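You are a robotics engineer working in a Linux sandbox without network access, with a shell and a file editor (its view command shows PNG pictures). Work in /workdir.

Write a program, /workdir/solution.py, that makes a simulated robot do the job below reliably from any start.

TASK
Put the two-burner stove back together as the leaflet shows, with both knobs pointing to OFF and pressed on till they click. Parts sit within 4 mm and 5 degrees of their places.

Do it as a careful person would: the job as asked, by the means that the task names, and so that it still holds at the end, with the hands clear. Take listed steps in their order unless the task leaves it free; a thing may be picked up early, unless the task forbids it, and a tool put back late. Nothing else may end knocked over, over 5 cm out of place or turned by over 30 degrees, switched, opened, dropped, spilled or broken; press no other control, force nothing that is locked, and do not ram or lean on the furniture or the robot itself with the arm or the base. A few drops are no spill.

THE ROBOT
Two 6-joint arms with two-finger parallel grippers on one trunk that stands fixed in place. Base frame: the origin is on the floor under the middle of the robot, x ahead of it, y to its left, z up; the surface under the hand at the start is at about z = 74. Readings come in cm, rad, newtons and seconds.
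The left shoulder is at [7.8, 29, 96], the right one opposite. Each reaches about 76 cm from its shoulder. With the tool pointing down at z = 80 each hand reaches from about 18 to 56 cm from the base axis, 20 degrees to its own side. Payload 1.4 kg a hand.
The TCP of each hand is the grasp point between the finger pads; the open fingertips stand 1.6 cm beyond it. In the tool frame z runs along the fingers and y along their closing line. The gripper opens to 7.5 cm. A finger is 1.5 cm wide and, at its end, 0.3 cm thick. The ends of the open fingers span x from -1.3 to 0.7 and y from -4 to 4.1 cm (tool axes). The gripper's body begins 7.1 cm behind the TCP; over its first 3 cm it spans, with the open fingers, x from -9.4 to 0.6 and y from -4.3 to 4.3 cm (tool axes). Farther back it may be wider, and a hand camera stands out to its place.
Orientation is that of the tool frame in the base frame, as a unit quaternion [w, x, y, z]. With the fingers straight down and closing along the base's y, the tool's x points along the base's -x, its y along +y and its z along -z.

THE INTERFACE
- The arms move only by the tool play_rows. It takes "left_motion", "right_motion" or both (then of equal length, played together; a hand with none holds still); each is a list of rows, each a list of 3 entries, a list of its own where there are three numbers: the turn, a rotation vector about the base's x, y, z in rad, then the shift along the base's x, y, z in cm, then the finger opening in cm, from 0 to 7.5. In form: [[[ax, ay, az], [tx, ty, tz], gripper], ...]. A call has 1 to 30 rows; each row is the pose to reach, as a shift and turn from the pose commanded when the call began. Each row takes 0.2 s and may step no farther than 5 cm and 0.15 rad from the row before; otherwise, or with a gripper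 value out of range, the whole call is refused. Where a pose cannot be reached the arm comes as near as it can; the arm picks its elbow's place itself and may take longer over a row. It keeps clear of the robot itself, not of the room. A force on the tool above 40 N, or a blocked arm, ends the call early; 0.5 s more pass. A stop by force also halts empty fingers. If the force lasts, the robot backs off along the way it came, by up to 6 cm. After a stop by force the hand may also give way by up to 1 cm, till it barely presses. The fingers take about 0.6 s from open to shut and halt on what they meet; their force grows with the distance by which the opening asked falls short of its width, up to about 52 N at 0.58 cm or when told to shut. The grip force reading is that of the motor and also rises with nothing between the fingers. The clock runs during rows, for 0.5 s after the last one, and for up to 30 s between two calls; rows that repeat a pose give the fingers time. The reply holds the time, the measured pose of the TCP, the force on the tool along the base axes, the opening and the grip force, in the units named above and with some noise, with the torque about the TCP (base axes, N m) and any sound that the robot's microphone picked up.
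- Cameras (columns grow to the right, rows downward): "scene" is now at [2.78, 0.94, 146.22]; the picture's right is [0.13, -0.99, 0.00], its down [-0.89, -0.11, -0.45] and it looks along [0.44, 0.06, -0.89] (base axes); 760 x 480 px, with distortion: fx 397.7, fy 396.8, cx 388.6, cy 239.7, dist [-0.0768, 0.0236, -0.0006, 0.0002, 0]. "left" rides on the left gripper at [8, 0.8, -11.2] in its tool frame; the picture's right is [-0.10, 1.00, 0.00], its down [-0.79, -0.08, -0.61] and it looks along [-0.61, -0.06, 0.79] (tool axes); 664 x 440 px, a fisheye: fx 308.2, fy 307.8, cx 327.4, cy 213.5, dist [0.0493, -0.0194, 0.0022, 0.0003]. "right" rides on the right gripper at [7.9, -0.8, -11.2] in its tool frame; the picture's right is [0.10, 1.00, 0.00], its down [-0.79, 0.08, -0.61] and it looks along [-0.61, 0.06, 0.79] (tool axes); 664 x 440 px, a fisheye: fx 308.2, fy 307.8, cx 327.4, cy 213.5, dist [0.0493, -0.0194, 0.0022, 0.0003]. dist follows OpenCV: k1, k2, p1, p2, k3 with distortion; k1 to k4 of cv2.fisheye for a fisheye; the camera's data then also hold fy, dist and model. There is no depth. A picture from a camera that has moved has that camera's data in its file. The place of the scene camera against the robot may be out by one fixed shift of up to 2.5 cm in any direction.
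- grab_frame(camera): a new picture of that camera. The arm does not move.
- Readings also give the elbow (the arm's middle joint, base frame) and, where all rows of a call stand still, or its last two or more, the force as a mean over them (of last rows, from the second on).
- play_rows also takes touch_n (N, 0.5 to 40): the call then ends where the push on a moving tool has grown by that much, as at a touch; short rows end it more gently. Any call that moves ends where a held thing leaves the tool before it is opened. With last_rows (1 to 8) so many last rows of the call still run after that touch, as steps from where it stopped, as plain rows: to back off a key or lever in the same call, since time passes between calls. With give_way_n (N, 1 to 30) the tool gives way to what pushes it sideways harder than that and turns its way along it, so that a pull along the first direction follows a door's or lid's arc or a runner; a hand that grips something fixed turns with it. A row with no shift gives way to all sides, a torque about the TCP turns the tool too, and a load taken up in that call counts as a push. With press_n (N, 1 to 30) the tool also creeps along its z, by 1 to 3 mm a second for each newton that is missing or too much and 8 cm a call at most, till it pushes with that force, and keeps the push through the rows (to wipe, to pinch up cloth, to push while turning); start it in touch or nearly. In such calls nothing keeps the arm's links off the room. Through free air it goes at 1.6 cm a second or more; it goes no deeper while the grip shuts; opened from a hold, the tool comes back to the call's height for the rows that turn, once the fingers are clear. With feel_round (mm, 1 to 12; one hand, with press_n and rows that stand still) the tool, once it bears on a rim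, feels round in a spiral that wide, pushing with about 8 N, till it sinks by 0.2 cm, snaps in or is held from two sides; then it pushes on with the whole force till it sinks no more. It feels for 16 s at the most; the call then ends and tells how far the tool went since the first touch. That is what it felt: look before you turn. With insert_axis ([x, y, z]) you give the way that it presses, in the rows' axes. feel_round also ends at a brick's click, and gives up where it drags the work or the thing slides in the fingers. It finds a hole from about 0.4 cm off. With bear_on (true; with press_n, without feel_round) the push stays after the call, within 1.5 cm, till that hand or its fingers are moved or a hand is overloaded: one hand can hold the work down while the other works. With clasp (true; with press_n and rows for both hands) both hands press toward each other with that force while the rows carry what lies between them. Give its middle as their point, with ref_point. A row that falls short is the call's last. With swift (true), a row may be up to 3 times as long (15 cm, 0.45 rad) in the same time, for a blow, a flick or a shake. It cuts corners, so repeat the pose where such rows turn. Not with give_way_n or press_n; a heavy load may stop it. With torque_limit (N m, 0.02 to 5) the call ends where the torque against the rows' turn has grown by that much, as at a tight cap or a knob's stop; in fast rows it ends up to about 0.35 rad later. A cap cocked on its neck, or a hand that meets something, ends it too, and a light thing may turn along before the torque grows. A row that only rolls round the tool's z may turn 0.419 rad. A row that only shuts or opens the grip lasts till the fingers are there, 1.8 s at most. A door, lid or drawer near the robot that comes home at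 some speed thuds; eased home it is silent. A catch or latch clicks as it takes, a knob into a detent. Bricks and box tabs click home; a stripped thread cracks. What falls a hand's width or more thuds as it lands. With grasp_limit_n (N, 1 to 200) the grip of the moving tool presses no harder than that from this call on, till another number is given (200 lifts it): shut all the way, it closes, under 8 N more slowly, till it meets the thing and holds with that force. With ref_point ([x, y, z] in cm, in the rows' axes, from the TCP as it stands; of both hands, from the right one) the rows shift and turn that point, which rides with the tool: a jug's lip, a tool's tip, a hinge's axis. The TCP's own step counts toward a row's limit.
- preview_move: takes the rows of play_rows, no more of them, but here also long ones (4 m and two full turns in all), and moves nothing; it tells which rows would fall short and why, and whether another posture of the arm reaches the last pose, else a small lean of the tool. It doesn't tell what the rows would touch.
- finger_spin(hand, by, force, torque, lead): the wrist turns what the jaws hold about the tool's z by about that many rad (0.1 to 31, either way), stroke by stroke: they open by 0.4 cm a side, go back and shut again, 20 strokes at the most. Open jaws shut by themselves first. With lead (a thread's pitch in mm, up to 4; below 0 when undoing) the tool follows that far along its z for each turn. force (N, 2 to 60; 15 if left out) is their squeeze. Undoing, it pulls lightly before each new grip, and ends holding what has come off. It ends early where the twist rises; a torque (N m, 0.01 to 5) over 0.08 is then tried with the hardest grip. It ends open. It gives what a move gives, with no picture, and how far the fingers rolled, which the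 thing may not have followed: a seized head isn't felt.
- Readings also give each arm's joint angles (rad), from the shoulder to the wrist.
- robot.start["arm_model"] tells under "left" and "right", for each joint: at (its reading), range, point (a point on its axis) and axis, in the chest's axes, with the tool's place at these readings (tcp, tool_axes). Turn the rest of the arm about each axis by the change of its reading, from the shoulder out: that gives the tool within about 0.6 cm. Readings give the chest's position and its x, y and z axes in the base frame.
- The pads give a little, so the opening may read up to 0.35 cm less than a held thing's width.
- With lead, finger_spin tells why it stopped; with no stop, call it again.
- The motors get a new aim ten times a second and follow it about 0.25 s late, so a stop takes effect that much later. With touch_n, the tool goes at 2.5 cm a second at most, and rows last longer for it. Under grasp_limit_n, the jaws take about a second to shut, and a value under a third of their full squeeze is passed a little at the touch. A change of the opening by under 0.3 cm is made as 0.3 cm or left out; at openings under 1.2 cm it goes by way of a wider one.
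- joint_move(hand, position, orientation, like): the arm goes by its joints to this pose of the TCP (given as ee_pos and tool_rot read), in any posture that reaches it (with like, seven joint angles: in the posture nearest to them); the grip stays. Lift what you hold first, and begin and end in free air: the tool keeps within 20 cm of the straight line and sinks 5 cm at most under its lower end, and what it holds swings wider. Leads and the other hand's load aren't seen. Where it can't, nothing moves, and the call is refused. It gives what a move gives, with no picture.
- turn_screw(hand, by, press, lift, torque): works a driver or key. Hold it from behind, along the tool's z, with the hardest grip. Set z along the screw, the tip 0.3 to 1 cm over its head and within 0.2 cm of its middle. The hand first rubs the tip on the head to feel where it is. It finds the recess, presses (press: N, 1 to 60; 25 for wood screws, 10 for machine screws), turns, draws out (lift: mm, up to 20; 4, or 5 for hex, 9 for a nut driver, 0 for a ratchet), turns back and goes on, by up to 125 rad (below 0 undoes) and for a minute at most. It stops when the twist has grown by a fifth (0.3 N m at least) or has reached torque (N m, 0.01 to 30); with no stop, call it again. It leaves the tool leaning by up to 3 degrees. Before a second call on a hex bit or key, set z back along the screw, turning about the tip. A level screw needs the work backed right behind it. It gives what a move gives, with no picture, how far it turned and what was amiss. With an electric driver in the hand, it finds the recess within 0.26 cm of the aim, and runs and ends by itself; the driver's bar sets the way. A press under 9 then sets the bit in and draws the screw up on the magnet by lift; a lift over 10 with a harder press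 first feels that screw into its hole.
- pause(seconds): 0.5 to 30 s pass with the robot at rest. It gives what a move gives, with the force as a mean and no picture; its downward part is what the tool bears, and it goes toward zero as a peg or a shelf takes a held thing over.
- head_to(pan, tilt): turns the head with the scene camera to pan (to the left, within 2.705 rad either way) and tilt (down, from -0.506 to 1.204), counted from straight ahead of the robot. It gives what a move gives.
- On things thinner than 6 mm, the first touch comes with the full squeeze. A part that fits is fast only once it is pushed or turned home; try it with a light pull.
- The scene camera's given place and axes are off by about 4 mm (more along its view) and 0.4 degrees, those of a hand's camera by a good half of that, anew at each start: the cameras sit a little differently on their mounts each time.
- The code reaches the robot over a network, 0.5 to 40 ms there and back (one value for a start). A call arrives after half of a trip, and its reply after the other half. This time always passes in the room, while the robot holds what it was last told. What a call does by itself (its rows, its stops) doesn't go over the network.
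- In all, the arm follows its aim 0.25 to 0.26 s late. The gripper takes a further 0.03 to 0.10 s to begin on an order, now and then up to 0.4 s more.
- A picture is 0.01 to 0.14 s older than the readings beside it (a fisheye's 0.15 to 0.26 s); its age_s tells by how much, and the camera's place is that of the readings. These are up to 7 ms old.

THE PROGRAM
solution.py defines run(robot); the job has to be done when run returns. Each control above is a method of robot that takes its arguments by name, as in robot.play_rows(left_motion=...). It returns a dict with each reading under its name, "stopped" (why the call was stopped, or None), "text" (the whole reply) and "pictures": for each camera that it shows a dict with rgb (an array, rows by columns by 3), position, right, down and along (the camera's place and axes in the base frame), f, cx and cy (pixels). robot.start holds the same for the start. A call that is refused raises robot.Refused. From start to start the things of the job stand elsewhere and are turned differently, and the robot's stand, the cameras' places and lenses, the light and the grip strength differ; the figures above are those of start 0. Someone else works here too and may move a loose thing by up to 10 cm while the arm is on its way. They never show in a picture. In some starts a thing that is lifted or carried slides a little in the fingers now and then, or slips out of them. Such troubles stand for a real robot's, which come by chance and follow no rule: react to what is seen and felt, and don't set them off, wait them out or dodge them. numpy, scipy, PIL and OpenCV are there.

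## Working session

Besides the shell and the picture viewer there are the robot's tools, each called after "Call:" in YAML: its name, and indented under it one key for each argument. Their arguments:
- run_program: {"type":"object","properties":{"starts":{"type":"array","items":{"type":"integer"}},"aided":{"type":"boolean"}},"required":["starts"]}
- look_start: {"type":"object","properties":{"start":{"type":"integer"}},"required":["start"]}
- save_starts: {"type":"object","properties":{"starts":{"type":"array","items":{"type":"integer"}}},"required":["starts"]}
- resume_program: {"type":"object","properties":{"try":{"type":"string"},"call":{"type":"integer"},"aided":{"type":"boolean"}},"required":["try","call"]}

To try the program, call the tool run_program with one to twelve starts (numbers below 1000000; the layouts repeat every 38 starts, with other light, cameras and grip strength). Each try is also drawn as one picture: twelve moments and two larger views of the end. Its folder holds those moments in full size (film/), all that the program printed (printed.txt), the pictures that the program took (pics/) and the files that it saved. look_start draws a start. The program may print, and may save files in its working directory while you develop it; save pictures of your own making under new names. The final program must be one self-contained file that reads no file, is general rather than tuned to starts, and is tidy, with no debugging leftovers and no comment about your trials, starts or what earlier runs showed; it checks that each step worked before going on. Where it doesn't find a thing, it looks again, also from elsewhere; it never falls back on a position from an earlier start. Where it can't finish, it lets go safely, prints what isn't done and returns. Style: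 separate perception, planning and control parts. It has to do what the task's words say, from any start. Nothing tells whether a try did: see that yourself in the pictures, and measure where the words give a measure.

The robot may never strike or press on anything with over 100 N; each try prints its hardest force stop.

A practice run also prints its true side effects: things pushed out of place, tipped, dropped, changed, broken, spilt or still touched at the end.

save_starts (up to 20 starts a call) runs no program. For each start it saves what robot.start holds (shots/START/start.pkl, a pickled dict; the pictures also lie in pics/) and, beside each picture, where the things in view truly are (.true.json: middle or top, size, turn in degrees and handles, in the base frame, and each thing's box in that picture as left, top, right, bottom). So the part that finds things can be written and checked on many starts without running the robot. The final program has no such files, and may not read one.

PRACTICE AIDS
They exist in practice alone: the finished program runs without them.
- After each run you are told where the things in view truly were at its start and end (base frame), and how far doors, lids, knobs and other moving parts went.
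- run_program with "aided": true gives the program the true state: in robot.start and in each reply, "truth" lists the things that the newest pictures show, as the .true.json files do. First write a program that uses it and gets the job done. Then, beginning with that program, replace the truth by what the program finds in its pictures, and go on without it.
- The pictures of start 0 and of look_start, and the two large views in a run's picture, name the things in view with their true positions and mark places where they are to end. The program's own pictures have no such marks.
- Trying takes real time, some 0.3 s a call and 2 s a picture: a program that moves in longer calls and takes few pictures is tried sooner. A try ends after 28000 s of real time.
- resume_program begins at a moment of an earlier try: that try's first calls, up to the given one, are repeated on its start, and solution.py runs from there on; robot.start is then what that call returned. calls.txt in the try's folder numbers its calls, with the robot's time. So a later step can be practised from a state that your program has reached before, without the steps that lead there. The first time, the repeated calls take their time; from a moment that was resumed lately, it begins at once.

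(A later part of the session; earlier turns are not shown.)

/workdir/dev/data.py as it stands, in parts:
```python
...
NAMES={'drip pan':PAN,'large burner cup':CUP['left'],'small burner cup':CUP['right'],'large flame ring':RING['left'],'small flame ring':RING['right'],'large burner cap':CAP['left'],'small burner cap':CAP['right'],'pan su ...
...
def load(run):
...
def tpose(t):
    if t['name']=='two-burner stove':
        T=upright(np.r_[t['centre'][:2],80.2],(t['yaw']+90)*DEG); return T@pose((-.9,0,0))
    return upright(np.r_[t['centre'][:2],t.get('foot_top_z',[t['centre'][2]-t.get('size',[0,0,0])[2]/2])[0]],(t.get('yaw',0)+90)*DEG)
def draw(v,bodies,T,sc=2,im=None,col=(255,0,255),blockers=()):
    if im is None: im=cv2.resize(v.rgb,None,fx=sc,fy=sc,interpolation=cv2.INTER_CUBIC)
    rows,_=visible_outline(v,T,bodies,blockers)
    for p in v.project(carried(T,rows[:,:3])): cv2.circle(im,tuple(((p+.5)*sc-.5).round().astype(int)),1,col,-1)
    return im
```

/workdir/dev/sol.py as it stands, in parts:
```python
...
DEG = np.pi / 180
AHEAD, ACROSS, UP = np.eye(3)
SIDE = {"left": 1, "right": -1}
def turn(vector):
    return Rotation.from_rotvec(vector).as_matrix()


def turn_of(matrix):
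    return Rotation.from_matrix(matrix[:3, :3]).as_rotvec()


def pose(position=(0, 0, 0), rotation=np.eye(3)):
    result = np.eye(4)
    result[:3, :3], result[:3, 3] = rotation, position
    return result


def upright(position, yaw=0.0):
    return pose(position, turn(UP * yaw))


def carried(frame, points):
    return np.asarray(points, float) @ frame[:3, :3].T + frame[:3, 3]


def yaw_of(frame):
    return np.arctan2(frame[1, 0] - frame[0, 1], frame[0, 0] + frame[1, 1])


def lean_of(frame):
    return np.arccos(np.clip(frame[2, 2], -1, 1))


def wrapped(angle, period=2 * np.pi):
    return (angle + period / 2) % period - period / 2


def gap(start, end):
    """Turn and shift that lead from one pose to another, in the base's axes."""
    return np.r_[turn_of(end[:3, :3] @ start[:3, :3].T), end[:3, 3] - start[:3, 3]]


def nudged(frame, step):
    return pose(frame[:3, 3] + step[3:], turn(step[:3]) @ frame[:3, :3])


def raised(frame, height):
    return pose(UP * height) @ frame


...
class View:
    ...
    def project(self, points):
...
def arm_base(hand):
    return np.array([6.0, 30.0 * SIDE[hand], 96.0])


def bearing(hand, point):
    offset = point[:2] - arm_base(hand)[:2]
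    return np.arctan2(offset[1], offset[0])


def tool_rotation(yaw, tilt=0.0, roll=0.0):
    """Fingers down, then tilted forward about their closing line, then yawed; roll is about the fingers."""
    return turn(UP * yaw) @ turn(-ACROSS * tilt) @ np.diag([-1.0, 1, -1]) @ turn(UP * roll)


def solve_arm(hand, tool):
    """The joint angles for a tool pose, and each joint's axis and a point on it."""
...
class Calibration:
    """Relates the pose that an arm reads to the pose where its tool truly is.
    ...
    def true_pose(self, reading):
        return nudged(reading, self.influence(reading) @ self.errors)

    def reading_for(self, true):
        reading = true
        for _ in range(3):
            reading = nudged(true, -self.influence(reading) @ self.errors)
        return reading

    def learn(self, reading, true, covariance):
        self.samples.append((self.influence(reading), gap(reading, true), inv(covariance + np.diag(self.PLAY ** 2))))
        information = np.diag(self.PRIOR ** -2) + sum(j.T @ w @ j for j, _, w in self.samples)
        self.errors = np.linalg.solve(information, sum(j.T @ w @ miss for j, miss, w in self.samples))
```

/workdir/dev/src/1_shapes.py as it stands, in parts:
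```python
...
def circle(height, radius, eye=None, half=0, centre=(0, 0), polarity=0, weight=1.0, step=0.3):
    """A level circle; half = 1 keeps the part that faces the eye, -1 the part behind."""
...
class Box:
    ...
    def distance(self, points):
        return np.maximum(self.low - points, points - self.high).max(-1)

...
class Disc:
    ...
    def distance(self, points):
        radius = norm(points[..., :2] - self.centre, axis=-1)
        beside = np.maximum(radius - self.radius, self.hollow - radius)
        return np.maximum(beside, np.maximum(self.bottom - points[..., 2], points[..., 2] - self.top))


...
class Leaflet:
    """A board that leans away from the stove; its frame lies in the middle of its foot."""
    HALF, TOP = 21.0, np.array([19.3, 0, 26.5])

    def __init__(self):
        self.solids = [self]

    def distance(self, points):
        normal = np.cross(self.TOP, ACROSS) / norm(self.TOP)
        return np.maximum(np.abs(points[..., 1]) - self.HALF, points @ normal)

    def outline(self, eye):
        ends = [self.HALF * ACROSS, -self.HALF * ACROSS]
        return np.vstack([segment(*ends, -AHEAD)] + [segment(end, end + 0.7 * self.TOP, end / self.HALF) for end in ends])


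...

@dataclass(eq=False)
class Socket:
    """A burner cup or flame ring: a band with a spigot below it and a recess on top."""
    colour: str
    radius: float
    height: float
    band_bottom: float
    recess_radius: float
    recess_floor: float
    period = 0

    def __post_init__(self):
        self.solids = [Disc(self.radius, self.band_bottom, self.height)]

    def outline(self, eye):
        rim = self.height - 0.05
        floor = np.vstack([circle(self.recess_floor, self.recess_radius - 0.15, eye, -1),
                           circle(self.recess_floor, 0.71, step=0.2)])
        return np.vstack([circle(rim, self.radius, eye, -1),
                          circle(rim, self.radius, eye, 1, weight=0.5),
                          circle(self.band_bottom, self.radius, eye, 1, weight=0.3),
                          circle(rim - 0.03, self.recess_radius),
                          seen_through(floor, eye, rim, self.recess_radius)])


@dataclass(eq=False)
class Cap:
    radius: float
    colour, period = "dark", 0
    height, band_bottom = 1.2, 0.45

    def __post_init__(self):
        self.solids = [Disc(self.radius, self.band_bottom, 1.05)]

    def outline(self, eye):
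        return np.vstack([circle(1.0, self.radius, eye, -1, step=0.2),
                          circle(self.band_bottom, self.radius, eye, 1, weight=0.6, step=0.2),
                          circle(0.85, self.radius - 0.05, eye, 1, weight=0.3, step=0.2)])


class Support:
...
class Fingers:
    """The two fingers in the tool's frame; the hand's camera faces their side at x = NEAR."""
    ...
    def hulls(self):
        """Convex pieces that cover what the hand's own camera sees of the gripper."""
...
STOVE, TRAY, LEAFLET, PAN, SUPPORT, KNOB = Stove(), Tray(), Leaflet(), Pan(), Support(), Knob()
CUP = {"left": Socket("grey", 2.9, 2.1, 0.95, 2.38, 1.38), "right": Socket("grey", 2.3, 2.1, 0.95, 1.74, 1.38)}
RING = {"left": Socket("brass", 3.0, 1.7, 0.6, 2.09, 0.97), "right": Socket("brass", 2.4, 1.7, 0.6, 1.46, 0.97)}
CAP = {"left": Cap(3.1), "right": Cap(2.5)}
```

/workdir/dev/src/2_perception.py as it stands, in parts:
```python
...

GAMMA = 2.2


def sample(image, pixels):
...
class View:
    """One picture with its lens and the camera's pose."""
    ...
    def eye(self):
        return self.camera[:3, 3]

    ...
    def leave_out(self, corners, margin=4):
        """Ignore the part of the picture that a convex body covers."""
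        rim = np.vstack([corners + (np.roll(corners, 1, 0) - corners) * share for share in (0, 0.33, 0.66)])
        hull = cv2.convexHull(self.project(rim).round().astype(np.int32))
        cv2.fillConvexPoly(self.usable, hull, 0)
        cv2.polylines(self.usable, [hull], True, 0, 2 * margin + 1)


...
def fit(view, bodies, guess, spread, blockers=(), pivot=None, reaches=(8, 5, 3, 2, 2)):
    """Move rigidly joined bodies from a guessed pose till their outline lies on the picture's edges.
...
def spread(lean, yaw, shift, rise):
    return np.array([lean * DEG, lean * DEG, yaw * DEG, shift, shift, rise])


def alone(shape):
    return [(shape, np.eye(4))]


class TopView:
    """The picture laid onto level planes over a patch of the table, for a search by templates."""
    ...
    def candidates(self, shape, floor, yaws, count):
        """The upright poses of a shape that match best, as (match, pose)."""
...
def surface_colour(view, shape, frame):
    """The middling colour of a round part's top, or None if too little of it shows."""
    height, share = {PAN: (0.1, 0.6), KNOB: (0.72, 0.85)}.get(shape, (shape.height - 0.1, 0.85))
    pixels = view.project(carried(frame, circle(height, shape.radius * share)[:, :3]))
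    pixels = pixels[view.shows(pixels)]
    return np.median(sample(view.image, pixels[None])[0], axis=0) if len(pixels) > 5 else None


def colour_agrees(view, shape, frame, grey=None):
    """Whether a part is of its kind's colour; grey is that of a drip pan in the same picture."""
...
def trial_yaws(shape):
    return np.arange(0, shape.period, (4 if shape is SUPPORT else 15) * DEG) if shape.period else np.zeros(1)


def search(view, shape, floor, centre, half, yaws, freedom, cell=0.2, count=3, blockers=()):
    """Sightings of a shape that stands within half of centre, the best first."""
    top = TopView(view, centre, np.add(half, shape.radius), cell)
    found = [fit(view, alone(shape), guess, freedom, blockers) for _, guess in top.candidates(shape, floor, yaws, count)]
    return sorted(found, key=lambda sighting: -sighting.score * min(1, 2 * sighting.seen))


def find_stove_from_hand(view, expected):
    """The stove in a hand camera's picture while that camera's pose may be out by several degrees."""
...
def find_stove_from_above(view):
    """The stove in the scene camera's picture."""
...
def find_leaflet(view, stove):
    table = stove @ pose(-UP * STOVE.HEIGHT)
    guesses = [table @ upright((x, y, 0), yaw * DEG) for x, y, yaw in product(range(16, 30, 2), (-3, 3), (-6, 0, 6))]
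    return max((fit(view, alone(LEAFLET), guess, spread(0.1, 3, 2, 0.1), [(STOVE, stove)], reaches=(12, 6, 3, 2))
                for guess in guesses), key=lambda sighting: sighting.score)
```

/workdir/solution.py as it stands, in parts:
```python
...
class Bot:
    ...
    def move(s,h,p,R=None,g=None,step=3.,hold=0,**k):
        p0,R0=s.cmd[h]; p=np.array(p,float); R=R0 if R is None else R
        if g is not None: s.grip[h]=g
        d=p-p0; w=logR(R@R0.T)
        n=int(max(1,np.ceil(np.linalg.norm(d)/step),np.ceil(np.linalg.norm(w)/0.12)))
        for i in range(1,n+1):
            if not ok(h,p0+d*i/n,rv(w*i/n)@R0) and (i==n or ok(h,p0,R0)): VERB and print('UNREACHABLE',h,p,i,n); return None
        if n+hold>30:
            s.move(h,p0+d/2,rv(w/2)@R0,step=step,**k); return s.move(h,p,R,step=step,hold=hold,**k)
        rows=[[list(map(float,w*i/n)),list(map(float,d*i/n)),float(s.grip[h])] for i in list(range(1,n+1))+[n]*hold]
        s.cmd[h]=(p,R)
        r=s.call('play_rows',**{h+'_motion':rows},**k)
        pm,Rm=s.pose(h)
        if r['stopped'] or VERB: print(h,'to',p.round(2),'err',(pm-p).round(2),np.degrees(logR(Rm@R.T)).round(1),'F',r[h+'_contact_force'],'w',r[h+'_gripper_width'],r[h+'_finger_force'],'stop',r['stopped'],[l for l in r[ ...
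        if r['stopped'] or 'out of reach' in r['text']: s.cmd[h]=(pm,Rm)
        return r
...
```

```bash
cd /workdir/dev; python - <<'E'
s=open('src/1_shapes.py').read()
s=s.replace("HALF, TOP = 21.0, np.array([19.3, 0, 26.5])","HALF, TOP, STAND = 21.0, np.array([16.7, 0, 24.0]), 2.6")
open('src/1_shapes.py','w').write(s)
s=open('src/2_perception.py').read()
s=s.replace("table = stove @ pose(-UP * STOVE.HEIGHT)\n    guesses = [table @","stand = raised(stove, LEAFLET.STAND - STOVE.HEIGHT)\n    guesses = [stand @").replace("range(16, 30, 2)","range(15, 28, 2)")
s+='''@dataclass(eq=False)
class Part:
    name: str
    shape: object
    side: str                   # of the burner or stem that it belongs to
    seat: np.ndarray            # its place in the stove's frame
    plunge: float               # how far it sinks into or round what takes it
    base: "Part" = None         # the part that it rests on
    pose: np.ndarray = None     # where it was last seen; None if unknown or in a hand
    seated: bool = False


def parts_in_order():
    """The twelve parts, step by step as the leaflet shows them."""
    stacks = []
    for side, size in (("left", "large"), ("right", "small")):
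        def on_burner(height):
            return pose(np.r_[STOVE.BURNER[side], height])
        cup = Part(f"{size} burner cup", CUP[side], side, on_burner(0.25), 0.95)
        ring = Part(f"{size} flame ring", RING[side], side, on_burner(1.75), 0.6, cup)
        stacks.append([Part(f"{side} drip pan", PAN, side, on_burner(0), 1.2), cup, ring,
                       Part(f"{size} burner cap", CAP[side], side, on_burner(3.0), 0.45, ring),
                       Part(f"{side} pan support", SUPPORT, side, on_burner(0), 1.2),
                       Part(f"{side} knob", KNOB, side, pose(np.r_[STOVE.STEM[side], 0.1]), 1.3)])
    return [part for step in zip(*stacks) for part in step]


@dataclass
class World:
    """What is known of the table, in the frame of the scene camera's first picture, levelled."""
    stove: np.ndarray
    fixtures: list = field(default_factory=list)        # (shape, pose) of trays and leaflet
    parts: list = field(default_factory=parts_in_order)

    def floor_at(self, point):
        """The height of the stove's top, a tray's floor or the table under a point."""
        def covers(shape, frame):
            return (np.abs(carried(inv(frame), np.r_[point[:2], 0])[:2]) < shape.HALF).all()
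        if covers(STOVE, self.stove):
            return self.stove[2, 3]
        on_tray = any(covers(shape, frame) for shape, frame in self.fixtures if shape is TRAY)
        return self.stove[2, 3] - STOVE.HEIGHT + TRAY.FLOOR * on_tray

    def things(self, without=None):
        return [(STOVE, self.stove)] + [(part.shape, part.pose) for part in self.parts
                                        if part.pose is not None and part is not without]

    def assembly(self, without=None):
        """The stove and what sits on it, in the stove's frame."""
        return alone(STOVE) + [(part.shape, inv(self.stove) @ part.pose) for part in self.parts
                               if part.seated and part is not without]

    def place_for(self, part):
        """Where a part is to go, in the stove's frame: midway between its seat and what it rests on."""
        place = part.seat.copy()
        if part.base is not None:
            place[:2, 3] += 0.6 * (inv(self.stove) @ part.base.pose - part.base.seat)[:2, 3]
        return place

    def is_free_for(self, part, frame):
        """Whether a sighting could be this part, rather than a print on the leaflet or another thing."""
        point = frame[:3, 3]
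        for shape, place in self.fixtures:
            x, y, _ = carried(inv(place), point)
            if shape is LEAFLET and x > 0 and abs(y) < LEAFLET.HALF + 0.2 * x:
                return False
        return all(norm((other.pose - frame)[:2, 3]) > (1.0 if other.seated else 3.0)
                   for other in self.parts if other.pose is not None and other is not part)


def survey(view, world, wanted):
    """Look for the wanted parts in a scene picture, and give a pose to those that show."""
    top = TopView(view, world.stove[:2, 3] + (6, 0), (44, 78), 0.2)
    floors = (world.stove[2, 3] - STOVE.HEIGHT + TRAY.FLOOR, world.stove[2, 3])
    grey = next((colour for part in world.parts if part.shape is PAN and part.pose is not None
                 for colour in [surface_colour(view, PAN, part.pose)] if colour is not None), None)
    for group in ([PAN], [SUPPORT], [*RING.values(), *CAP.values(), *CUP.values(), KNOB]):
        found = []
        for shape in set(group) & {part.shape for part in wanted}:
            for floor in floors:
                for _, guess in top.candidates(shape, floor, trial_yaws(shape), 10):
                    if abs(world.floor_at(guess[:3, 3]) - floor) < 1:
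                        sighting = fit(view, alone(shape), guess, spread(2, 8, 0.4, 0.2), reaches=(3, 2, 2))
                        if sighting.score > LEAST_SCORE.get(shape, 0.38) and colour_agrees(view, shape, sighting.pose, grey):
                            found.append((sighting.score, shape, sighting.pose))
        for _, shape, frame in sorted(found, key=lambda entry: -entry[0]):
            open_parts = [part for part in wanted if part.shape is shape and part.pose is None]
            if open_parts and world.is_free_for(open_parts[0], frame):
                part = min(open_parts, key=lambda part: norm((world.stove @ part.seat - frame)[:2, 3]))
                part.pose = upright(np.r_[frame[:2, 3], world.floor_at(frame[:3, 3])], yaw_of(frame))
                if shape is PAN:
                    grey = surface_colour(view, PAN, frame)


'''
s=s.replace("GAMMA = 2.2\n","GAMMA = 2.2\nLEAST_SCORE = {PAN: 0.45, SUPPORT: 0.6, KNOB: 0.55}\n")
open('src/2_perception.py','w').write(s)
E
cat > src/4_plan.py <<'E'
# ======================================================================================
# Planning: grasps, routes and paths
# ======================================================================================

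TILTS = np.array([0, 8, 15, 21, 27, 32, 36, 40, 43]) * DEG
LOOK_HEIGHT = 6.0


@dataclass(eq=False)
class Grasp:
    tool: np.ndarray            # the tool's pose in the part's frame
    width: float                # between the pads while they hold
    opening: float              # on the way in and out
    cost: float


def pinch(point, tip_height, yaw, tilt):
    """The tool pose whose pads meet at a point while the fingers' lowest corner is at tip_height."""
    rotation, above = tool_rotation(yaw, tilt), point[2] - tip_height
    behind = above * np.tan(tilt)
    before = min(above / max(np.tan(tilt), 1e-6), (Fingers.NEAR - Fingers.FAR) * np.cos(tilt))
    corner = point - UP * above - turn(UP * yaw)[:, 0] * (before - behind) / 2
    return pose(corner - rotation @ (Fingers.NEAR, 0, Fingers.TIP), rotation)


def grasps_for(shape):
    if shape is PAN:
        ways = [((0, y, 0.9), 0.3, 0, 1.3, 3.0) for y in (6.5, -6.5)]
    elif shape is SUPPORT:
        ways = [((-4.1, 0, 4.75), 3.9, 0, 0.45, 2.5)]
    elif shape is KNOB:
        ways = [((0, 0, 1.6), 0.95, yaw, 1.06, 2.8) for yaw in (0, np.pi)]
    else:
        middle = (shape.band_bottom + shape.height) / 2 - 0.1
        ways = [((0, 0, middle), shape.band_bottom - 0.2, 0, 2 * shape.radius, min(2 * shape.radius + 1.6, 7.5))]
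    return [Grasp(pinch(np.array(point), tip_height, yaw, tilt), width, opening, (tilt / (25 * DEG)) ** 2)
            for (point, tip_height, yaw, width, opening), tilt in product(ways, TILTS)]


def gripper_points(opening):
    """Points on the outside of the fingers, the gripper's body and the camera, in the tool's frame."""
    depth, thickness = np.array(Fingers.THICKNESS + ((-7.0, 2.45),))[::-1].T
    points = [(x, sign * (opening / 2 + share * np.interp(z, depth, thickness)), z)
              for z in (Fingers.TIP, 1.0, 0.2, -1.0, -2.4, -3.8, -5.4, -7.0)
              for x in np.linspace(Fingers.NEAR, Fingers.FAR - Fingers.FLARE * (Fingers.TIP - z), 3)
              for sign, share in product((1, -1), (0, 1))]
    points += product(np.linspace(-9.4, 0.6, 5), np.linspace(-4.3, 4.3, 5), (-7.1, -10.1))
    points += product((5.8, 8.0, 10.2), (-3, 0, 3), (-9.3, -13.4))
    return np.array(points)


def underside_points(shape):
    reach = shape.radius * (1.42 if shape is SUPPORT else 1)
    return np.vstack([circle(0, reach * share, step=2)[:, :3] for share in (1, 0.6, 0.2)])


def clearance(points, obstacles):
    """About the least distance from points to any obstacle; negative if one lies inside."""
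    least, middle = np.inf, points.mean(0)
    for shape, frame in obstacles:
        if shape is LEAFLET or norm((frame[:3, 3] - middle)[:2]) < 1.5 * shape.radius + 20:
            local = carried(inv(frame), points)
            least = min(least, min(solid.distance(local).min() for solid in shape.solids))
    return least


def yaw_choices(shape, frame):
    """The poses that a part may be taken to have because it looks the same in each."""
    step = shape.period or 15 * DEG
    return [frame @ upright((0, 0, 0), yaw) for yaw in np.arange(0, 2 * np.pi - 0.01, step)]


@dataclass
class Leg:
    """One carry: a hand takes the part as it lies at source and sets it down at target."""
    hand: str
    grasp: Grasp
    source: np.ndarray
    target: np.ndarray
    cost: float
    final: bool = False


class Planner:
    def __init__(self, world, calibrations):
        self.world, self.calibrations = world, calibrations

    def obstacles(self, without):
        return self.world.things(without) + self.world.fixtures

    def reach_cost(self, hand, tool):
        """Rises as the arm nears a joint's limit or twists its wrist; infinite out of reach."""
        angles = solve_arm(hand, self.calibrations[hand].reading_for(tool))[0]
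        room = np.minimum(angles - JOINT_LOW, JOINT_HIGH - angles)
        if room.min() < 0.08:
            return np.inf
        return 0.25 * angles[5] ** 2 + ((np.maximum(0.5 - room, 0) / 0.3) ** 2).sum()

    def best_stance(self, hand, part, grasp, frame):
        """The cheapest way to hold a part that stands at frame with this grasp, as (cost, part's pose)."""
        obstacles, points = self.obstacles(part), gripper_points(grasp.opening)
        options = [(self.reach_cost(hand, choice @ grasp.tool), choice) for choice in yaw_choices(part.shape, frame)]
        best = (np.inf, None)
        for cost, choice in sorted(options, key=lambda option: option[0]):
            if cost >= best[0]:
                break
            tool = choice @ grasp.tool
            placed = carried(tool, points)
            room = clearance(placed, [thing for thing in obstacles if not self.bears(thing, frame)])
            room = min(room, (placed[:, 2] - frame[2, 3])[points[:, 2] < -7].min() - 0.5)
            if room > 0.1:
                cost += (max(1.0 - room, 0) / 0.5) ** 2 + self.reach_cost(hand, raised(tool, LOOK_HEIGHT)) / 4
                best = min(best, (cost, choice), key=lambda option: option[0])
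        return best

    def bears(self, thing, frame):
        """Whether a thing belongs to the stack that a part at frame rests on, which the grasps allow for."""
        shape, place = thing
        return shape not in (STOVE, PAN, TRAY) and norm((place - frame)[:2, 3]) < 1

    def best_leg(self, part, source, target, stances):
        def stance(hand, grasp, frame):
            key = hand, grasp, frame.tobytes()
            if key not in stances:
                stances[key] = self.best_stance(hand, part, grasp, frame)
            return stances[key]
        best = Leg(None, None, None, None, np.inf)
        for hand, grasp in product(SIDE, stances.setdefault("grasps", grasps_for(part.shape))):
            if grasp.cost < best.cost:
                taking, start = stance(hand, grasp, source)
                if grasp.cost + taking < best.cost:
                    setting, end = stance(hand, grasp, target)
                    if grasp.cost + taking + setting < best.cost:
                        best = Leg(hand, grasp, start, end, grasp.cost + taking + setting)
        return best

    def resting_places(self, part):
        """Free places on the stove's top where a part can be set down and taken anew."""
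        spots = [(-2, 0), (4, 0), (-9, 12), (-9, -12), (-9, 18), (-9, -18)]
        places = [self.world.stove @ upright((x, y, 0), yaw) for x, y in spots
                  for yaw in (np.arange(4) * np.pi / 2 if part.shape is KNOB else [0])]
        return [place for place in places
                if clearance(carried(raised(place, 0.5), underside_points(part.shape)), self.obstacles(part)) > 0.4]

    def next_leg(self, part):
        """The first carry of the cheapest route to the part's seat, or None if there is no route."""
        stances, goal = {}, self.world.stove @ self.world.place_for(part)
        best = self.best_leg(part, part.pose, goal, stances)
        best.final, total = True, best.cost
        detour = 4.0
        for place in self.resting_places(part) if total > detour else []:
            first = self.best_leg(part, part.pose, place, stances)
            if first.cost + detour < total:
                cost = first.cost + detour + self.best_leg(part, place, goal, stances).cost
                if cost < total:
                    best, total = first, cost
        return best if total < np.inf else None

    def path(self, hand, start, end, points, without):
        """Tool poses that lead up, across and down from start to end, as low as is safe; None if none do."""
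        obstacles, lowest = self.obstacles(without), max(start[2, 3], end[2, 3])
        for height in np.arange(lowest, max(lowest, 103) + 0.1, 1.5):
            across = sweep(hand, raised(start, height - start[2, 3]), raised(end, height - end[2, 3]))
            if all(clearance(carried(tool, points), obstacles) > 1.3 for tool in across):
                return across + [end]
        return None


def sweep(hand, start, end):
    """Poses from start to end along an arc round the arm's base, which keeps them within reach."""
    def coordinates(tool):
        swing, offset = bearing(hand, tool[:3, 3]), tool[:3, 3] - arm_base(hand)
        upended = tool[:3, :3] @ tool_rotation(0).T
        yaw = yaw_of(upended)
        return np.r_[swing, norm(offset[:2]), offset[2], wrapped(yaw - swing), turn_of(turn(-UP * yaw) @ upended)]
    first, last = coordinates(start), coordinates(end)
    count = int(max(norm(gap(start, end)[3:]) / 2.5, np.abs(last - first)[3:].max() / 0.15)) + 2
    return [pose(arm_base(hand) + (radius * np.cos(swing), radius * np.sin(swing), height),
                 turn(UP * (swing + yaw)) @ turn(lean) @ tool_rotation(0))
            for swing, radius, height, yaw, *lean in np.linspace(first, last, count)]


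E
cat > src/5_control.py <<'E'
# ======================================================================================
# Control
# ======================================================================================

class Link:
    """Calls the robot and keeps its newest readings."""

    def __init__(self, robot):
        self.robot, self.readings = robot, robot.start

    def call(self, name, **arguments):
        reply = getattr(self.robot, name)(**arguments)
        if "left_ee_pos" in reply:
            self.readings = reply
        return reply

    def view(self, camera):
        return View(self.call("grab_frame", camera=camera)["pictures"][camera])


class Arm:
    """Moves one tool to poses in the room and takes pictures with its camera."""
    ROW_SHIFT, ROW_TURN, ROWS = 3.0, 0.13, 30

    def __init__(self, link, hand):
        self.link, self.hand = link, hand
        self.calibration = Calibration(hand)
        self.mount_error = np.eye(4)
        self.aim, self.opening = self.reading, min(self.width, 7.5)

    @property
    def reading(self):
        w, x, y, z = self.link.readings[self.hand + "_tool_rot"]
        return pose(self.link.readings[self.hand + "_ee_pos"], Rotation.from_quat([x, y, z, w]).as_matrix())

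    @property
    def tool(self):
        return self.calibration.true_pose(self.reading)

    @property
    def width(self):
        return self.link.readings[self.hand + "_gripper_width"]

    def play(self, aims, pace=1.0, **options):
        """Lead the aim through poses as the arm reads them. Returns why it stopped early, or None."""
        rows, last = [], self.aim
        for aim in aims:
            step = gap(last, aim)
            count = int(max(norm(step[:3]) / self.ROW_TURN, norm(step[3:]) / self.ROW_SHIFT) / pace) + 1
            rows += [nudged(last, step * (index + 1) / count) for index in range(count)]
            last = aim
        for first in range(0, len(rows), self.ROWS):
            batch = rows[first:first + self.ROWS]
            motion = [[step[:3].tolist(), step[3:].tolist(), float(self.opening)]
                      for step in (gap(self.aim, row) for row in batch)]
            reply = self.link.call("play_rows", **{self.hand + "_motion": motion}, **options)
            if reply["stopped"] or "out of reach" in reply["text"]:
                self.aim = self.reading
                return reply["stopped"] or "out of reach"
            self.aim = batch[-1]
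        return None

    def follow(self, tools, **options):
        return self.play([self.calibration.reading_for(tool) for tool in tools], **options)

    def shift_to(self, tool, **options):
        """Move by what is missing from a pose, which keeps the allowance made for the joints' softness."""
        return self.play([nudged(self.aim, gap(self.reading, self.calibration.reading_for(tool)))], **options)

    def settle(self, tool, tolerance=0.05):
        for _ in range(4):
            miss = gap(self.tool, tool)
            if norm(miss[3:5]) < tolerance and abs(miss[5]) < 2 * tolerance and norm(miss[:3]) < 0.7 * DEG:
                break
            stop = self.shift_to(tool)
            if stop:
                return stop
        return None

    def grip(self, opening, **options):
        self.opening = float(np.clip(opening, 0, 7.5))
        return self.play([self.aim], **options)

    def look(self, calibrate_mount=False):
        """A picture from the hand, placed in the room as well as the calibration allows."""
        view, fingers = self.link.view(self.hand), Fingers(self.width)
        view.camera = inv(self.reading) @ view.camera
        if calibrate_mount:
            sighting = fit(view, alone(fingers), np.eye(4), spread(0.15, 0.15, 0.2, 0.2), pivot=view.eye)
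            if sighting.score > 0.7:
                self.mount_error = inv(sighting.pose)
        view.camera = self.mount_error @ view.camera
        for hull in fingers.hulls():
            view.leave_out(hull)
        view.camera = self.tool @ view.camera
        return view


E
```

```text
(no output)
```

```bash
cd /workdir/dev; cat >> src/2_perception.py <<'E'
def find_part(view, world, part, half=13):
    """A part in a hand camera's picture, on or near where it was last seen; None if it doesn't show."""
    shape, centre, blockers = part.shape, part.pose[:2, 3], world.things(without=part)
    for sighting in search(view, shape, part.pose[2, 3], centre, (half, half), trial_yaws(shape),
                           spread(3, 8, 0.5, 0.5), 0.15, 5, blockers):
        note("  candidate", part.name, sighting.pose[:3, 3], sighting.score, sighting.seen)
        if convincing(view, shape, sighting) and world.is_free_for(part, sighting.pose):
            return sighting.pose
    return None


def convincing(view, shape, sighting):
    return (sighting.score > LEAST_SCORE.get(shape, 0.45) and sighting.seen > 0.3
            and colour_agrees(view, shape, sighting.pose))


def follow_part(view, shape, expected, blockers=(), lean=2, shift=0.4):
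    """A part close to where it is expected; None if it isn't there."""
    sighting = fit(view, alone(shape), expected, spread(lean, 5, shift, shift), blockers, reaches=(12, 8, 5, 3, 2, 2))
    note("  follow", type(shape).__name__, gap(expected, sighting.pose) * KK, sighting.score, sighting.seen)
    return sighting.pose if convincing(view, shape, sighting) else None


def follow_stove(view, world, blockers=(), without=None):
    """The stove as a hand camera sees it, or None."""
    sighting = fit(view, world.assembly(without), world.stove, spread(1, 1, 0.4, 0.4), blockers,
                   pivot=view.eye + 12 * view.camera[:3, 2], reaches=(16, 10, 6, 4, 2, 2))
    note("  stove", gap(world.stove, sighting.pose) * KK, sighting.score, sighting.seen)
    return sighting if sighting.score > 0.45 else None


E
cat > src/6_task.py <<'E'
# ======================================================================================
# The task
# ======================================================================================

class Unfinished(Exception):
    pass


def facing_like(shape, frame, wanted):
    """A part's pose, turned about its own axis as near to a wanted yaw as its symmetry allows."""
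    miss = wrapped(yaw_of(wanted) - yaw_of(frame))
    return frame @ upright((0, 0, 0), miss - (wrapped(miss, shape.period) if shape.period else 0))


def levelled(frame):
    return upright(frame[:3, 3], yaw_of(frame))


class Job:
    def __init__(self, robot):
        self.link = Link(robot)
        self.arms = {hand: Arm(self.link, hand) for hand in SIDE}
        self.world = self.planner = self.working = None

    def run(self):
        for arm in self.arms.values():
            self.park(arm)
        self.map_table()
        for hand in SIDE:
            self.calibrate(self.take_turn(hand))
        for part in self.world.parts:
            self.install(part)
        self.take_turn(None)

    # ---- getting about

    def park(self, arm):
        """Lift a hand and swing it aside, out of the other's way and the scene camera's view."""
        spot = np.array([14, 50 * SIDE[arm.hand], 99])
        start = raised(arm.reading, max(94 - arm.reading[2, 3], 0))
        arm.play(sweep(arm.hand, start, pose(spot, tool_rotation(bearing(arm.hand, spot)))))

    def take_turn(self, hand):
        if self.working not in (None, hand):
            self.park(self.arms[self.working])
        self.working = hand
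        return self.arms.get(hand)

    def travel(self, arm, end, part=None, held=None):
        points = gripper_points(arm.opening)
        if held is not None:
            points = np.vstack([points, carried(held, underside_points(part.shape))])
        tools = self.planner.path(arm.hand, arm.tool, end, points, part if held is not None else None)
        if tools is None:
            raise Unfinished("no clear way for the hand")
        stop = arm.follow(tools, pace=1.0 if held is None else 0.7)
        note("  travel", end[:3, 3], "top", tools[-2][2, 3], gap(end, arm.tool) * KK, stop)
        return stop

    # ---- looking

    def scene_view(self, pan):
        self.link.call("head_to", pan=pan, tilt=1.0)
        return self.link.view("scene")

    def map_table(self):
        for pan in (0.0, 0.25, -0.25):
            view = self.scene_view(pan)
            stove = find_stove_from_above(view)
            if stove.score > 0.5:
                break
        else:
            raise Unfinished("the stove isn't in sight")
        world = self.world = World(levelled(stove.pose))
        view.camera = world.stove @ inv(stove.pose) @ view.camera
        for sign in SIDE.values():
            tray = search(view, TRAY, world.stove[2, 3] - STOVE.HEIGHT, world.stove[:2, 3] + (3, 43 * sign), (14, 10),
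                          np.arange(-16, 17, 2) * DEG, spread(0.2, 3, 1, 0.1), 0.35, 2, world.things())[0]
            if tray.score > 0.5:
                world.fixtures.append((TRAY, levelled(tray.pose)))
        world.fixtures.append((LEAFLET, find_leaflet(view, world.stove).pose))
        survey(view, world, world.parts)
        self.planner = Planner(world, {hand: arm.calibration for hand, arm in self.arms.items()})
        for part in world.parts:
            note(part.name, None if part.pose is None else part.pose[:3, 3])

    def find_from_above(self, part):
        self.take_turn(None)
        for pan in (0.0, 0.5, -0.5):
            view = self.scene_view(pan)
            stove = fit(view, self.world.assembly(), self.world.stove, spread(0.4, 0.4, 0.5, 0.5))
            if stove.score > 0.4:
                view.camera = self.world.stove @ inv(stove.pose) @ view.camera
            survey(view, self.world, [part])
            if part.pose is not None:
                return
        raise Unfinished(f"the {part.name} isn't in sight")

    def calibrate(self, arm):
        """Look at the stove from several postures to learn where the hand truly is."""
        sign, world = SIDE[arm.hand], self.world
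        for x, y, height, yaw, tilt in ((-8, 12, 14, -15, 0), (-5, 6, 11, -10, 20), (-6, 16, 11, -75, 0), (-8, 6, 11, 25, 0)):
            spot = carried(world.stove, (x, sign * y, height))
            tools = [pose(spot + back * (arm_base(arm.hand) - spot) * (1, 1, 0), tool_rotation(sign * yaw * DEG, tilt * DEG))
                     for back in (0, 0.1, 0.2, 0.3)]
            self.travel(arm, min(tools, key=lambda tool: round(min(self.planner.reach_cost(arm.hand, tool), 99) / 2)))
            view = arm.look(calibrate_mount=not arm.calibration.samples)
            stove = find_stove_from_hand(view, world.stove)
            stove = fit(view, alone(STOVE), stove.pose, spread(3, 3, 2, 2), pivot=arm.tool[:3, 3], reaches=(3, 2))
            note("calibrate", arm.hand, stove.score, gap(arm.tool, world.stove @ inv(stove.pose) @ arm.tool) * KK)
            if stove.score > 0.55:
                arm.calibration.learn(arm.reading, world.stove @ inv(stove.pose) @ arm.tool, stove.covariance)
        if len(arm.calibration.samples) < 2:
            raise Unfinished(f"the {arm.hand} hand's camera doesn't find the stove")

    # ---- one part

    def install(self, part):
        for _ in range(4):
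            if part.pose is None:
                self.find_from_above(part)
            leg = self.planner.next_leg(part)
            if leg is None:
                raise Unfinished(f"the {part.name} is out of reach")
            note("==", part.name, leg.hand, "final" if leg.final else "rest", "cost", leg.cost, "tilt",
                 np.arccos(-leg.grasp.tool[2, 2]) / DEG, "yaws", yaw_of(leg.source) / DEG, yaw_of(leg.target) / DEG)
            arm = self.take_turn(leg.hand)
            held = self.pick(arm, part, leg)
            if held is not None:
                self.put(arm, part, leg, held)
            if part.seated:
                return
        raise Unfinished(f"the {part.name} won't go into its place")

    def pick(self, arm, part, leg):
        """Take a part. Returns its pose in the tool's frame, or None if the hand is empty."""
        shape, grasp, world = part.shape, leg.grasp, self.world
        arm.opening = grasp.opening
        self.travel(arm, raised(leg.source @ grasp.tool, LOOK_HEIGHT))
        expected, part.pose = part.pose, find_part(arm.look(), world, part)
        if part.pose is None or norm((part.pose - expected)[:2, 3]) > 1.5:
            return None
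        hover = shape.height - carried(grasp.tool, (0, 0, Fingers.TIP))[2] + 1.0

        def stance():
            frame = part.pose if lean_of(part.pose) > 4 * DEG else levelled(part.pose)
            return facing_like(shape, frame, leg.source) @ grasp.tool
        arm.follow([raised(stance(), hover)])
        arm.settle(raised(stance(), hover), 0.1)
        seen = follow_part(arm.look(), shape, part.pose, world.things(without=part))
        if seen is None:
            return None
        part.pose = seen
        tool = stance()
        note("  at hover", gap(raised(tool, hover), arm.tool) * KK)
        arm.settle(raised(tool, hover), 0.1)
        stop = arm.shift_to(tool, touch_n=12) or arm.settle(tool, 0.1)
        note("  down", gap(tool, arm.tool) * KK, stop)
        arm.grip(0)
        note("  width", arm.width, grasp.width, self.link.readings[arm.hand + "_finger_force"])
        held = inv(arm.tool) @ facing_like(shape, part.pose, leg.source)
        held[1, 3] = inv(grasp.tool)[1, 3]
        if abs(arm.width - grasp.width) > 0.6:
            arm.grip(grasp.opening)
            arm.follow([raised(tool, LOOK_HEIGHT)])
            return None
        part.pose = None
        stop = arm.follow([raised(tool, 2.0)], pace=0.4)
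        view = arm.look()
        seen = follow_part(view, shape, arm.tool @ held, lean=4)
        note("  lifted", stop, arm.width)
        return held if seen is None else inv(arm.tool) @ seen

    def put(self, arm, part, leg, held):
        shape, world = part.shape, self.world
        local = inv(world.stove) @ leg.target
        hover = (part.plunge if leg.final else 0.5) + 0.6
        self.travel(arm, raised(leg.target @ inv(held), hover + 1.0), part, held)
        for attempt in range(5):
            view = arm.look()
            seen = follow_part(view, shape, arm.tool @ held, lean=4)
            if seen is not None:
                held = inv(arm.tool) @ seen
            stove = follow_stove(view, world, [(shape, arm.tool @ held)])
            goal = (world.stove if stove is None else stove.pose) @ local
            miss = gap(arm.tool @ held, raised(goal, hover))
            note("  servo", miss * KK)
            if norm(miss[3:5]) < 0.1 and abs(miss[5]) < 0.4 and norm(miss[:3]) < 2 * DEG:
                break
            arm.settle(raised(goal, hover) @ inv(held))
        tool = goal @ inv(held)
        stop = arm.shift_to(raised(tool, 0.05), touch_n=10)
        note("  down", gap(tool, arm.tool) * KK, stop, self.link.readings[arm.hand + "_contact_force"])
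        if shape is KNOB and leg.final:
            stop = arm.play([arm.aim] * 10, press_n=20, insert_axis=[0, 0, -1])
            note("  pressed", gap(tool, arm.tool) * KK, stop, self.link.readings["text"][-300:])
        arm.grip(min(leg.grasp.opening, arm.width + 1.4))
        arm.follow([raised(arm.tool, 4.0)], pace=0.5)
        view = arm.look()
        stove = follow_stove(view, world, [(shape, goal)])
        if stove is not None:
            view.camera = world.stove @ inv(stove.pose) @ view.camera
        part.pose = follow_part(view, shape, leg.target, lean=3)
        if part.pose is not None:
            miss = gap(leg.target, part.pose)
            part.seated = leg.final and norm(miss[3:5]) < 0.4
            note("  placed", inv(world.stove) @ part.pose[:, 3], part.seated)


def run(robot):
    job = Job(robot)
    try:
        job.run()
    except Unfinished as reason:
        print("Not done:", reason)
E
cat > tail.py <<'E'

# ---------------- DEV TAIL ----------------
import pickle, traceback
KK = np.r_[[1 / DEG] * 3, 1, 1, 1]
np.set_printoptions(precision=2, suppress=True, linewidth=200)
_LOG, _OUT = [], []
def note(*a):
    _OUT.append(f"[{len(_LOG)},{sum(e[0]=='grab_frame' for e in _LOG)-1}] " + " ".join(f"{x:.2f}" if isinstance(x, (float, np.floating)) else str(x) for x in a))
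class _Rec:
    def __init__(s, r): s.r = r; s.start = r.start; s.Refused = r.Refused
    def __getattr__(s, n):
        def f(**k):
            r = getattr(s.r, n)(**k); _LOG.append((n, k, dict(r), None))
            extra = [l for l in r.get('text', '').split('\n') if any(w in l.lower() for w in ('sound', 'heard', 'click', 'thud', 'reach', 'slid', 'left the'))]
            if r.get('stopped') or extra: note('   !!', n, r.get('stopped'), extra)
            return r
        return f
_run = run
def run(robot):
    try: _run(_Rec(robot))
    except Exception: print(traceback.format_exc()[-1500:])
    finally:
        open('notes.txt', 'w').write('\n'.join(_OUT) + '\n'); pickle.dump(_LOG, open('log.pkl', 'wb'))
E
cat > build.sh <<'E'
#!/bin/bash
# build.sh [extra dev files] : sources + dev tail (+ extras) -> solution.py and dev/sol.py
cd /workdir/dev; cat src/[0-9]_*.py tail.py > sol.py; cat sol.py "$@" > ../solution.py; python -c "import sys; sys.path.insert(0,'/workdir'); import solution"
E
./build.sh; cat > /tmp/t.py <<'E'
import sys,time; sys.path.insert(0,'/workdir/dev')
from data import *
import sol
for run in [f'007_start{s}' for s in (4,7,8,12,15,16,20,25)]:
    V=[v for v in load(run) if v.cam=='scene']; TT={(t['name'],tuple(t['centre'])):t for v in V for t in v.truth if 'centre' in t}.values()
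    j=Job.__new__(Job); j.scene_view=lambda pan:V[0]
    class A: pass
    j.arms={h:A() for h in SIDE}
    for h in SIDE: j.arms[h].calibration=Calibration(h)
    t0=time.time(); j.map_table(); w=j.world
    ST=[tpose(t) for t in TT if t['name']=='two-burner stove'][0]; o=[]
    print(run,round(time.time()-t0,1),[None if p.pose is None else round(min(norm((ST@inv(w.stove)@p.pose-tpose(t))[:2,3]) for t in TT if NAMES.get(t['name']) is p.shape),1).item() for p in w.parts])
    t0=time.time()
    for p in w.parts:
        for k in range(3):
            leg=j.planner.next_leg(p)
            if leg is None: o.append(p.name+' NONE'); p.pose=w.stove@p.seat; break
            o.append(f"{p.name.split()[0][0]}{p.name.split()[-1]}:{leg.hand[0]} t{np.arccos(-leg.grasp.tool[2,2])/DEG:.0f} c{leg.cost:.1f}"+('' if leg.final else '*')); p.pose=leg.target
            if leg.final: break
        p.seated=True
    print('  ',' | '.join(o),round(time.time()-t0,1))
E
python /tmp/t.py
```

```text
007_start4 15.3 [0.1, 0.2, 68.0, 68.3, 0.0, 0.4, 0.2, 0.1, 0.2, 0.1, 0.1, 0.1]
   lpan:l t8 c1.0 | rpan:r t8 c0.9 | lcup:l t27 c1.5 | small burner cup NONE | lring:l t8 c0.6 | sring:r t8 c0.9 | lcap:r t32 c1.8 | scap:l t40 c2.6 | lsupport:l t15 c0.5 | rsupport:r t15 c0.6 | lknob:l t0 c3.0 | rknob:r t15 c0.5* | rknob:l t8 c0.9 4.6
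007_start7 15.5 [0.1, 0.1, 0.0, 0.1, 0.1, 0.1, 0.1, 0.1, 0.1, 0.1, None, 0.1]Traceback (most recent call last):
  File "/tmp/t.py", line 16, in <module>
    leg=j.planner.next_leg(p)
  File "/workdir/dev/sol.py", line 962, in next_leg
    best = self.best_leg(part, part.pose, goal, stances)
  File "/workdir/dev/sol.py", line 944, in best_leg
    taking, start = stance(hand, grasp, source)
                    ~~~~~~^^^^^^^^^^^^^^^^^^^^^
  File "/workdir/dev/sol.py", line 937, in stance
    key = hand, grasp, frame.tobytes()
                       ^^^^^^^^^^^^^
AttributeError: 'NoneType' object has no attribute 'tobytes'
```

```bash
cd /workdir/dev; cat > /tmp/t2.py <<'E'
import sys,time; sys.path.insert(0,'/workdir/dev')
from data import *
import sol
ims=[]
for run in [f'007_start{s}' for s in (4,7,8,12,15,16,20,25)]:
    V=[v for v in load(run) if v.cam=='scene']; TT={(t['name'],tuple(t['centre'])):t for v in V for t in v.truth if 'centre' in t}.values()
    v=V[0]; ST=[tpose(t) for t in TT if t['name']=='two-burner stove'][0]; s=find_stove_from_above(v); v.camera=ST@inv(s.pose)@v.camera
    o=[]; row=[]
    for n,D in (('burner cup',CUP),('flame ring',RING),('burner cap',CAP)):
        for sz in ('large','small'):
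            T=[tpose(t) for t in TT if t['name']==sz+' '+n][0]; S=[]
            for sh in D.values():
                S.append(max((fit(v,alone(sh),pose((dx,dy,0))@T,spread(2,8,.4,.2),reaches=(3,2,2)) for dx in(-.4,0,.4) for dy in (-.4,0,.4)),key=lambda s:s.score))
            o.append(f"{sz[0]}{n[-4:]} {S[0].score:.2f}/{S[1].score:.2f}")
            if 'cup' in n:
                u=v.project(T[:3,3]+UP).round().astype(int)*6
                im=draw(v,alone(D['left' if sz=='large' else 'right']),T,6); row.append(im[u[1]-100:u[1]+100,u[0]-100:u[0]+100])
    ims.append(np.vstack(row))
    print(run,' '.join(o))
    grey=[surface_colour(v,PAN,tpose(t)) for t in TT if t['name']=='drip pan']
    print('     ',grey,[surface_colour(v,KNOB,tpose(t)) for t in TT if t['name']=='stove knob'])
cv2.imwrite('/tmp/a.png',np.hstack(ims)[...,::-1])
E
python /tmp/t2.py
```

```text
007_start4 l cup 0.49/0.50 s cup 0.58/0.55 lring 0.72/0.56 sring 0.46/0.71 l cap 0.77/0.48 s cap 0.47/0.75
      [array([103.95,  96.71,  88.84], dtype=float32), array([114.52, 106.91,  98.19], dtype=float32)] [array([38.23, 45.34, 33.75], dtype=float32), array([52.61, 54.84, 55.21], dtype=float32)]
007_start7 l cup 0.55/0.57 s cup 0.53/0.64 lring 0.74/0.51 sring 0.44/0.82 l cap 0.81/0.42 s cap 0.47/0.76
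      [array([69.6 , 72.73, 75.38], dtype=float32), array([85.  , 89.7 , 93.36], dtype=float32)] [array([25.86, 29.82, 30.22], dtype=float32), array([36.06, 41.39, 48.6 ], dtype=float32)]
007_start8 l cup 0.54/0.55 s cup 0.52/0.48 lring 0.67/0.56 sring 0.48/0.66 l cap 0.82/0.48 s cap 0.51/0.79
      [array([85.69, 83.72, 80.2 ], dtype=float32), array([104.43, 103.06,  97.75], dtype=float32)] [array([42.78, 57.47, 44.38], dtype=float32), array([49.88, 55.27, 59.49], dtype=float32)]
007_start12 l cup 0.54/0.47 s cup 0.54/0.68 lring 0.76/0.52 sring 0.42/0.74 l cap 0.78/0.45 s cap 0.49/0.71
      [array([80.55, 78.82, 80.33], dtype=float32), array([101.15, 100.26, 102.69], dtype=float32)] [array([33.25, 39.61, 37.44], dtype=float32), array([39.05, 41.85, 47.86], dtype=float32)]
007_start15 l cup 0.48/0.43 s cup 0.51/0.56 lring 0.68/0.52 sring 0.43/0.71 l cap 0.80/0.47 s cap 0.46/0.71
      [array([74.74, 76.27, 76.78], dtype=float32), array([80.3 , 82.9 , 83.81], dtype=float32)] [array([36.11, 43.33, 39.94], dtype=float32), array([25.43, 30.71, 38.12], dtype=float32)]
007_start16 l cup 0.53/0.50 s cup 0.55/0.64 lring 0.70/0.52 sring 0.42/0.56 l cap 0.77/0.45 s cap 0.48/0.76
      [array([74.24, 76.71, 77.52], dtype=float32), array([83.44, 86.75, 88.08], dtype=float32)] [array([32.68, 45.7 , 40.26], dtype=float32), array([25.55, 33.65, 40.89], dtype=float32)]
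007_start20 l cup 0.50/0.52 s cup 0.53/0.63 lring 0.69/0.50 sring 0.42/0.70 l cap 0.78/0.44 s cap 0.43/0.73
      [array([67.47, 65.61, 66.47], dtype=float32), array([88.33, 86.9 , 86.41], dtype=float32)] [array([24.76, 32.12, 27.57], dtype=float32), array([38.52, 43.19, 49.52], dtype=float32)]
007_start25 l cup 0.47/0.45 s cup 0.55/0.68 lring 0.71/0.48 sring 0.42/0.68 l cap 0.75/0.45 s cap 0.43/0.73
      [array([86.95, 85.33, 82.57], dtype=float32), array([85.39, 84.82, 82.94], dtype=float32)] [array([44.57, 51.81, 44.65], dtype=float32), array([25.51, 28.47, 32.89], dtype=float32)]
```

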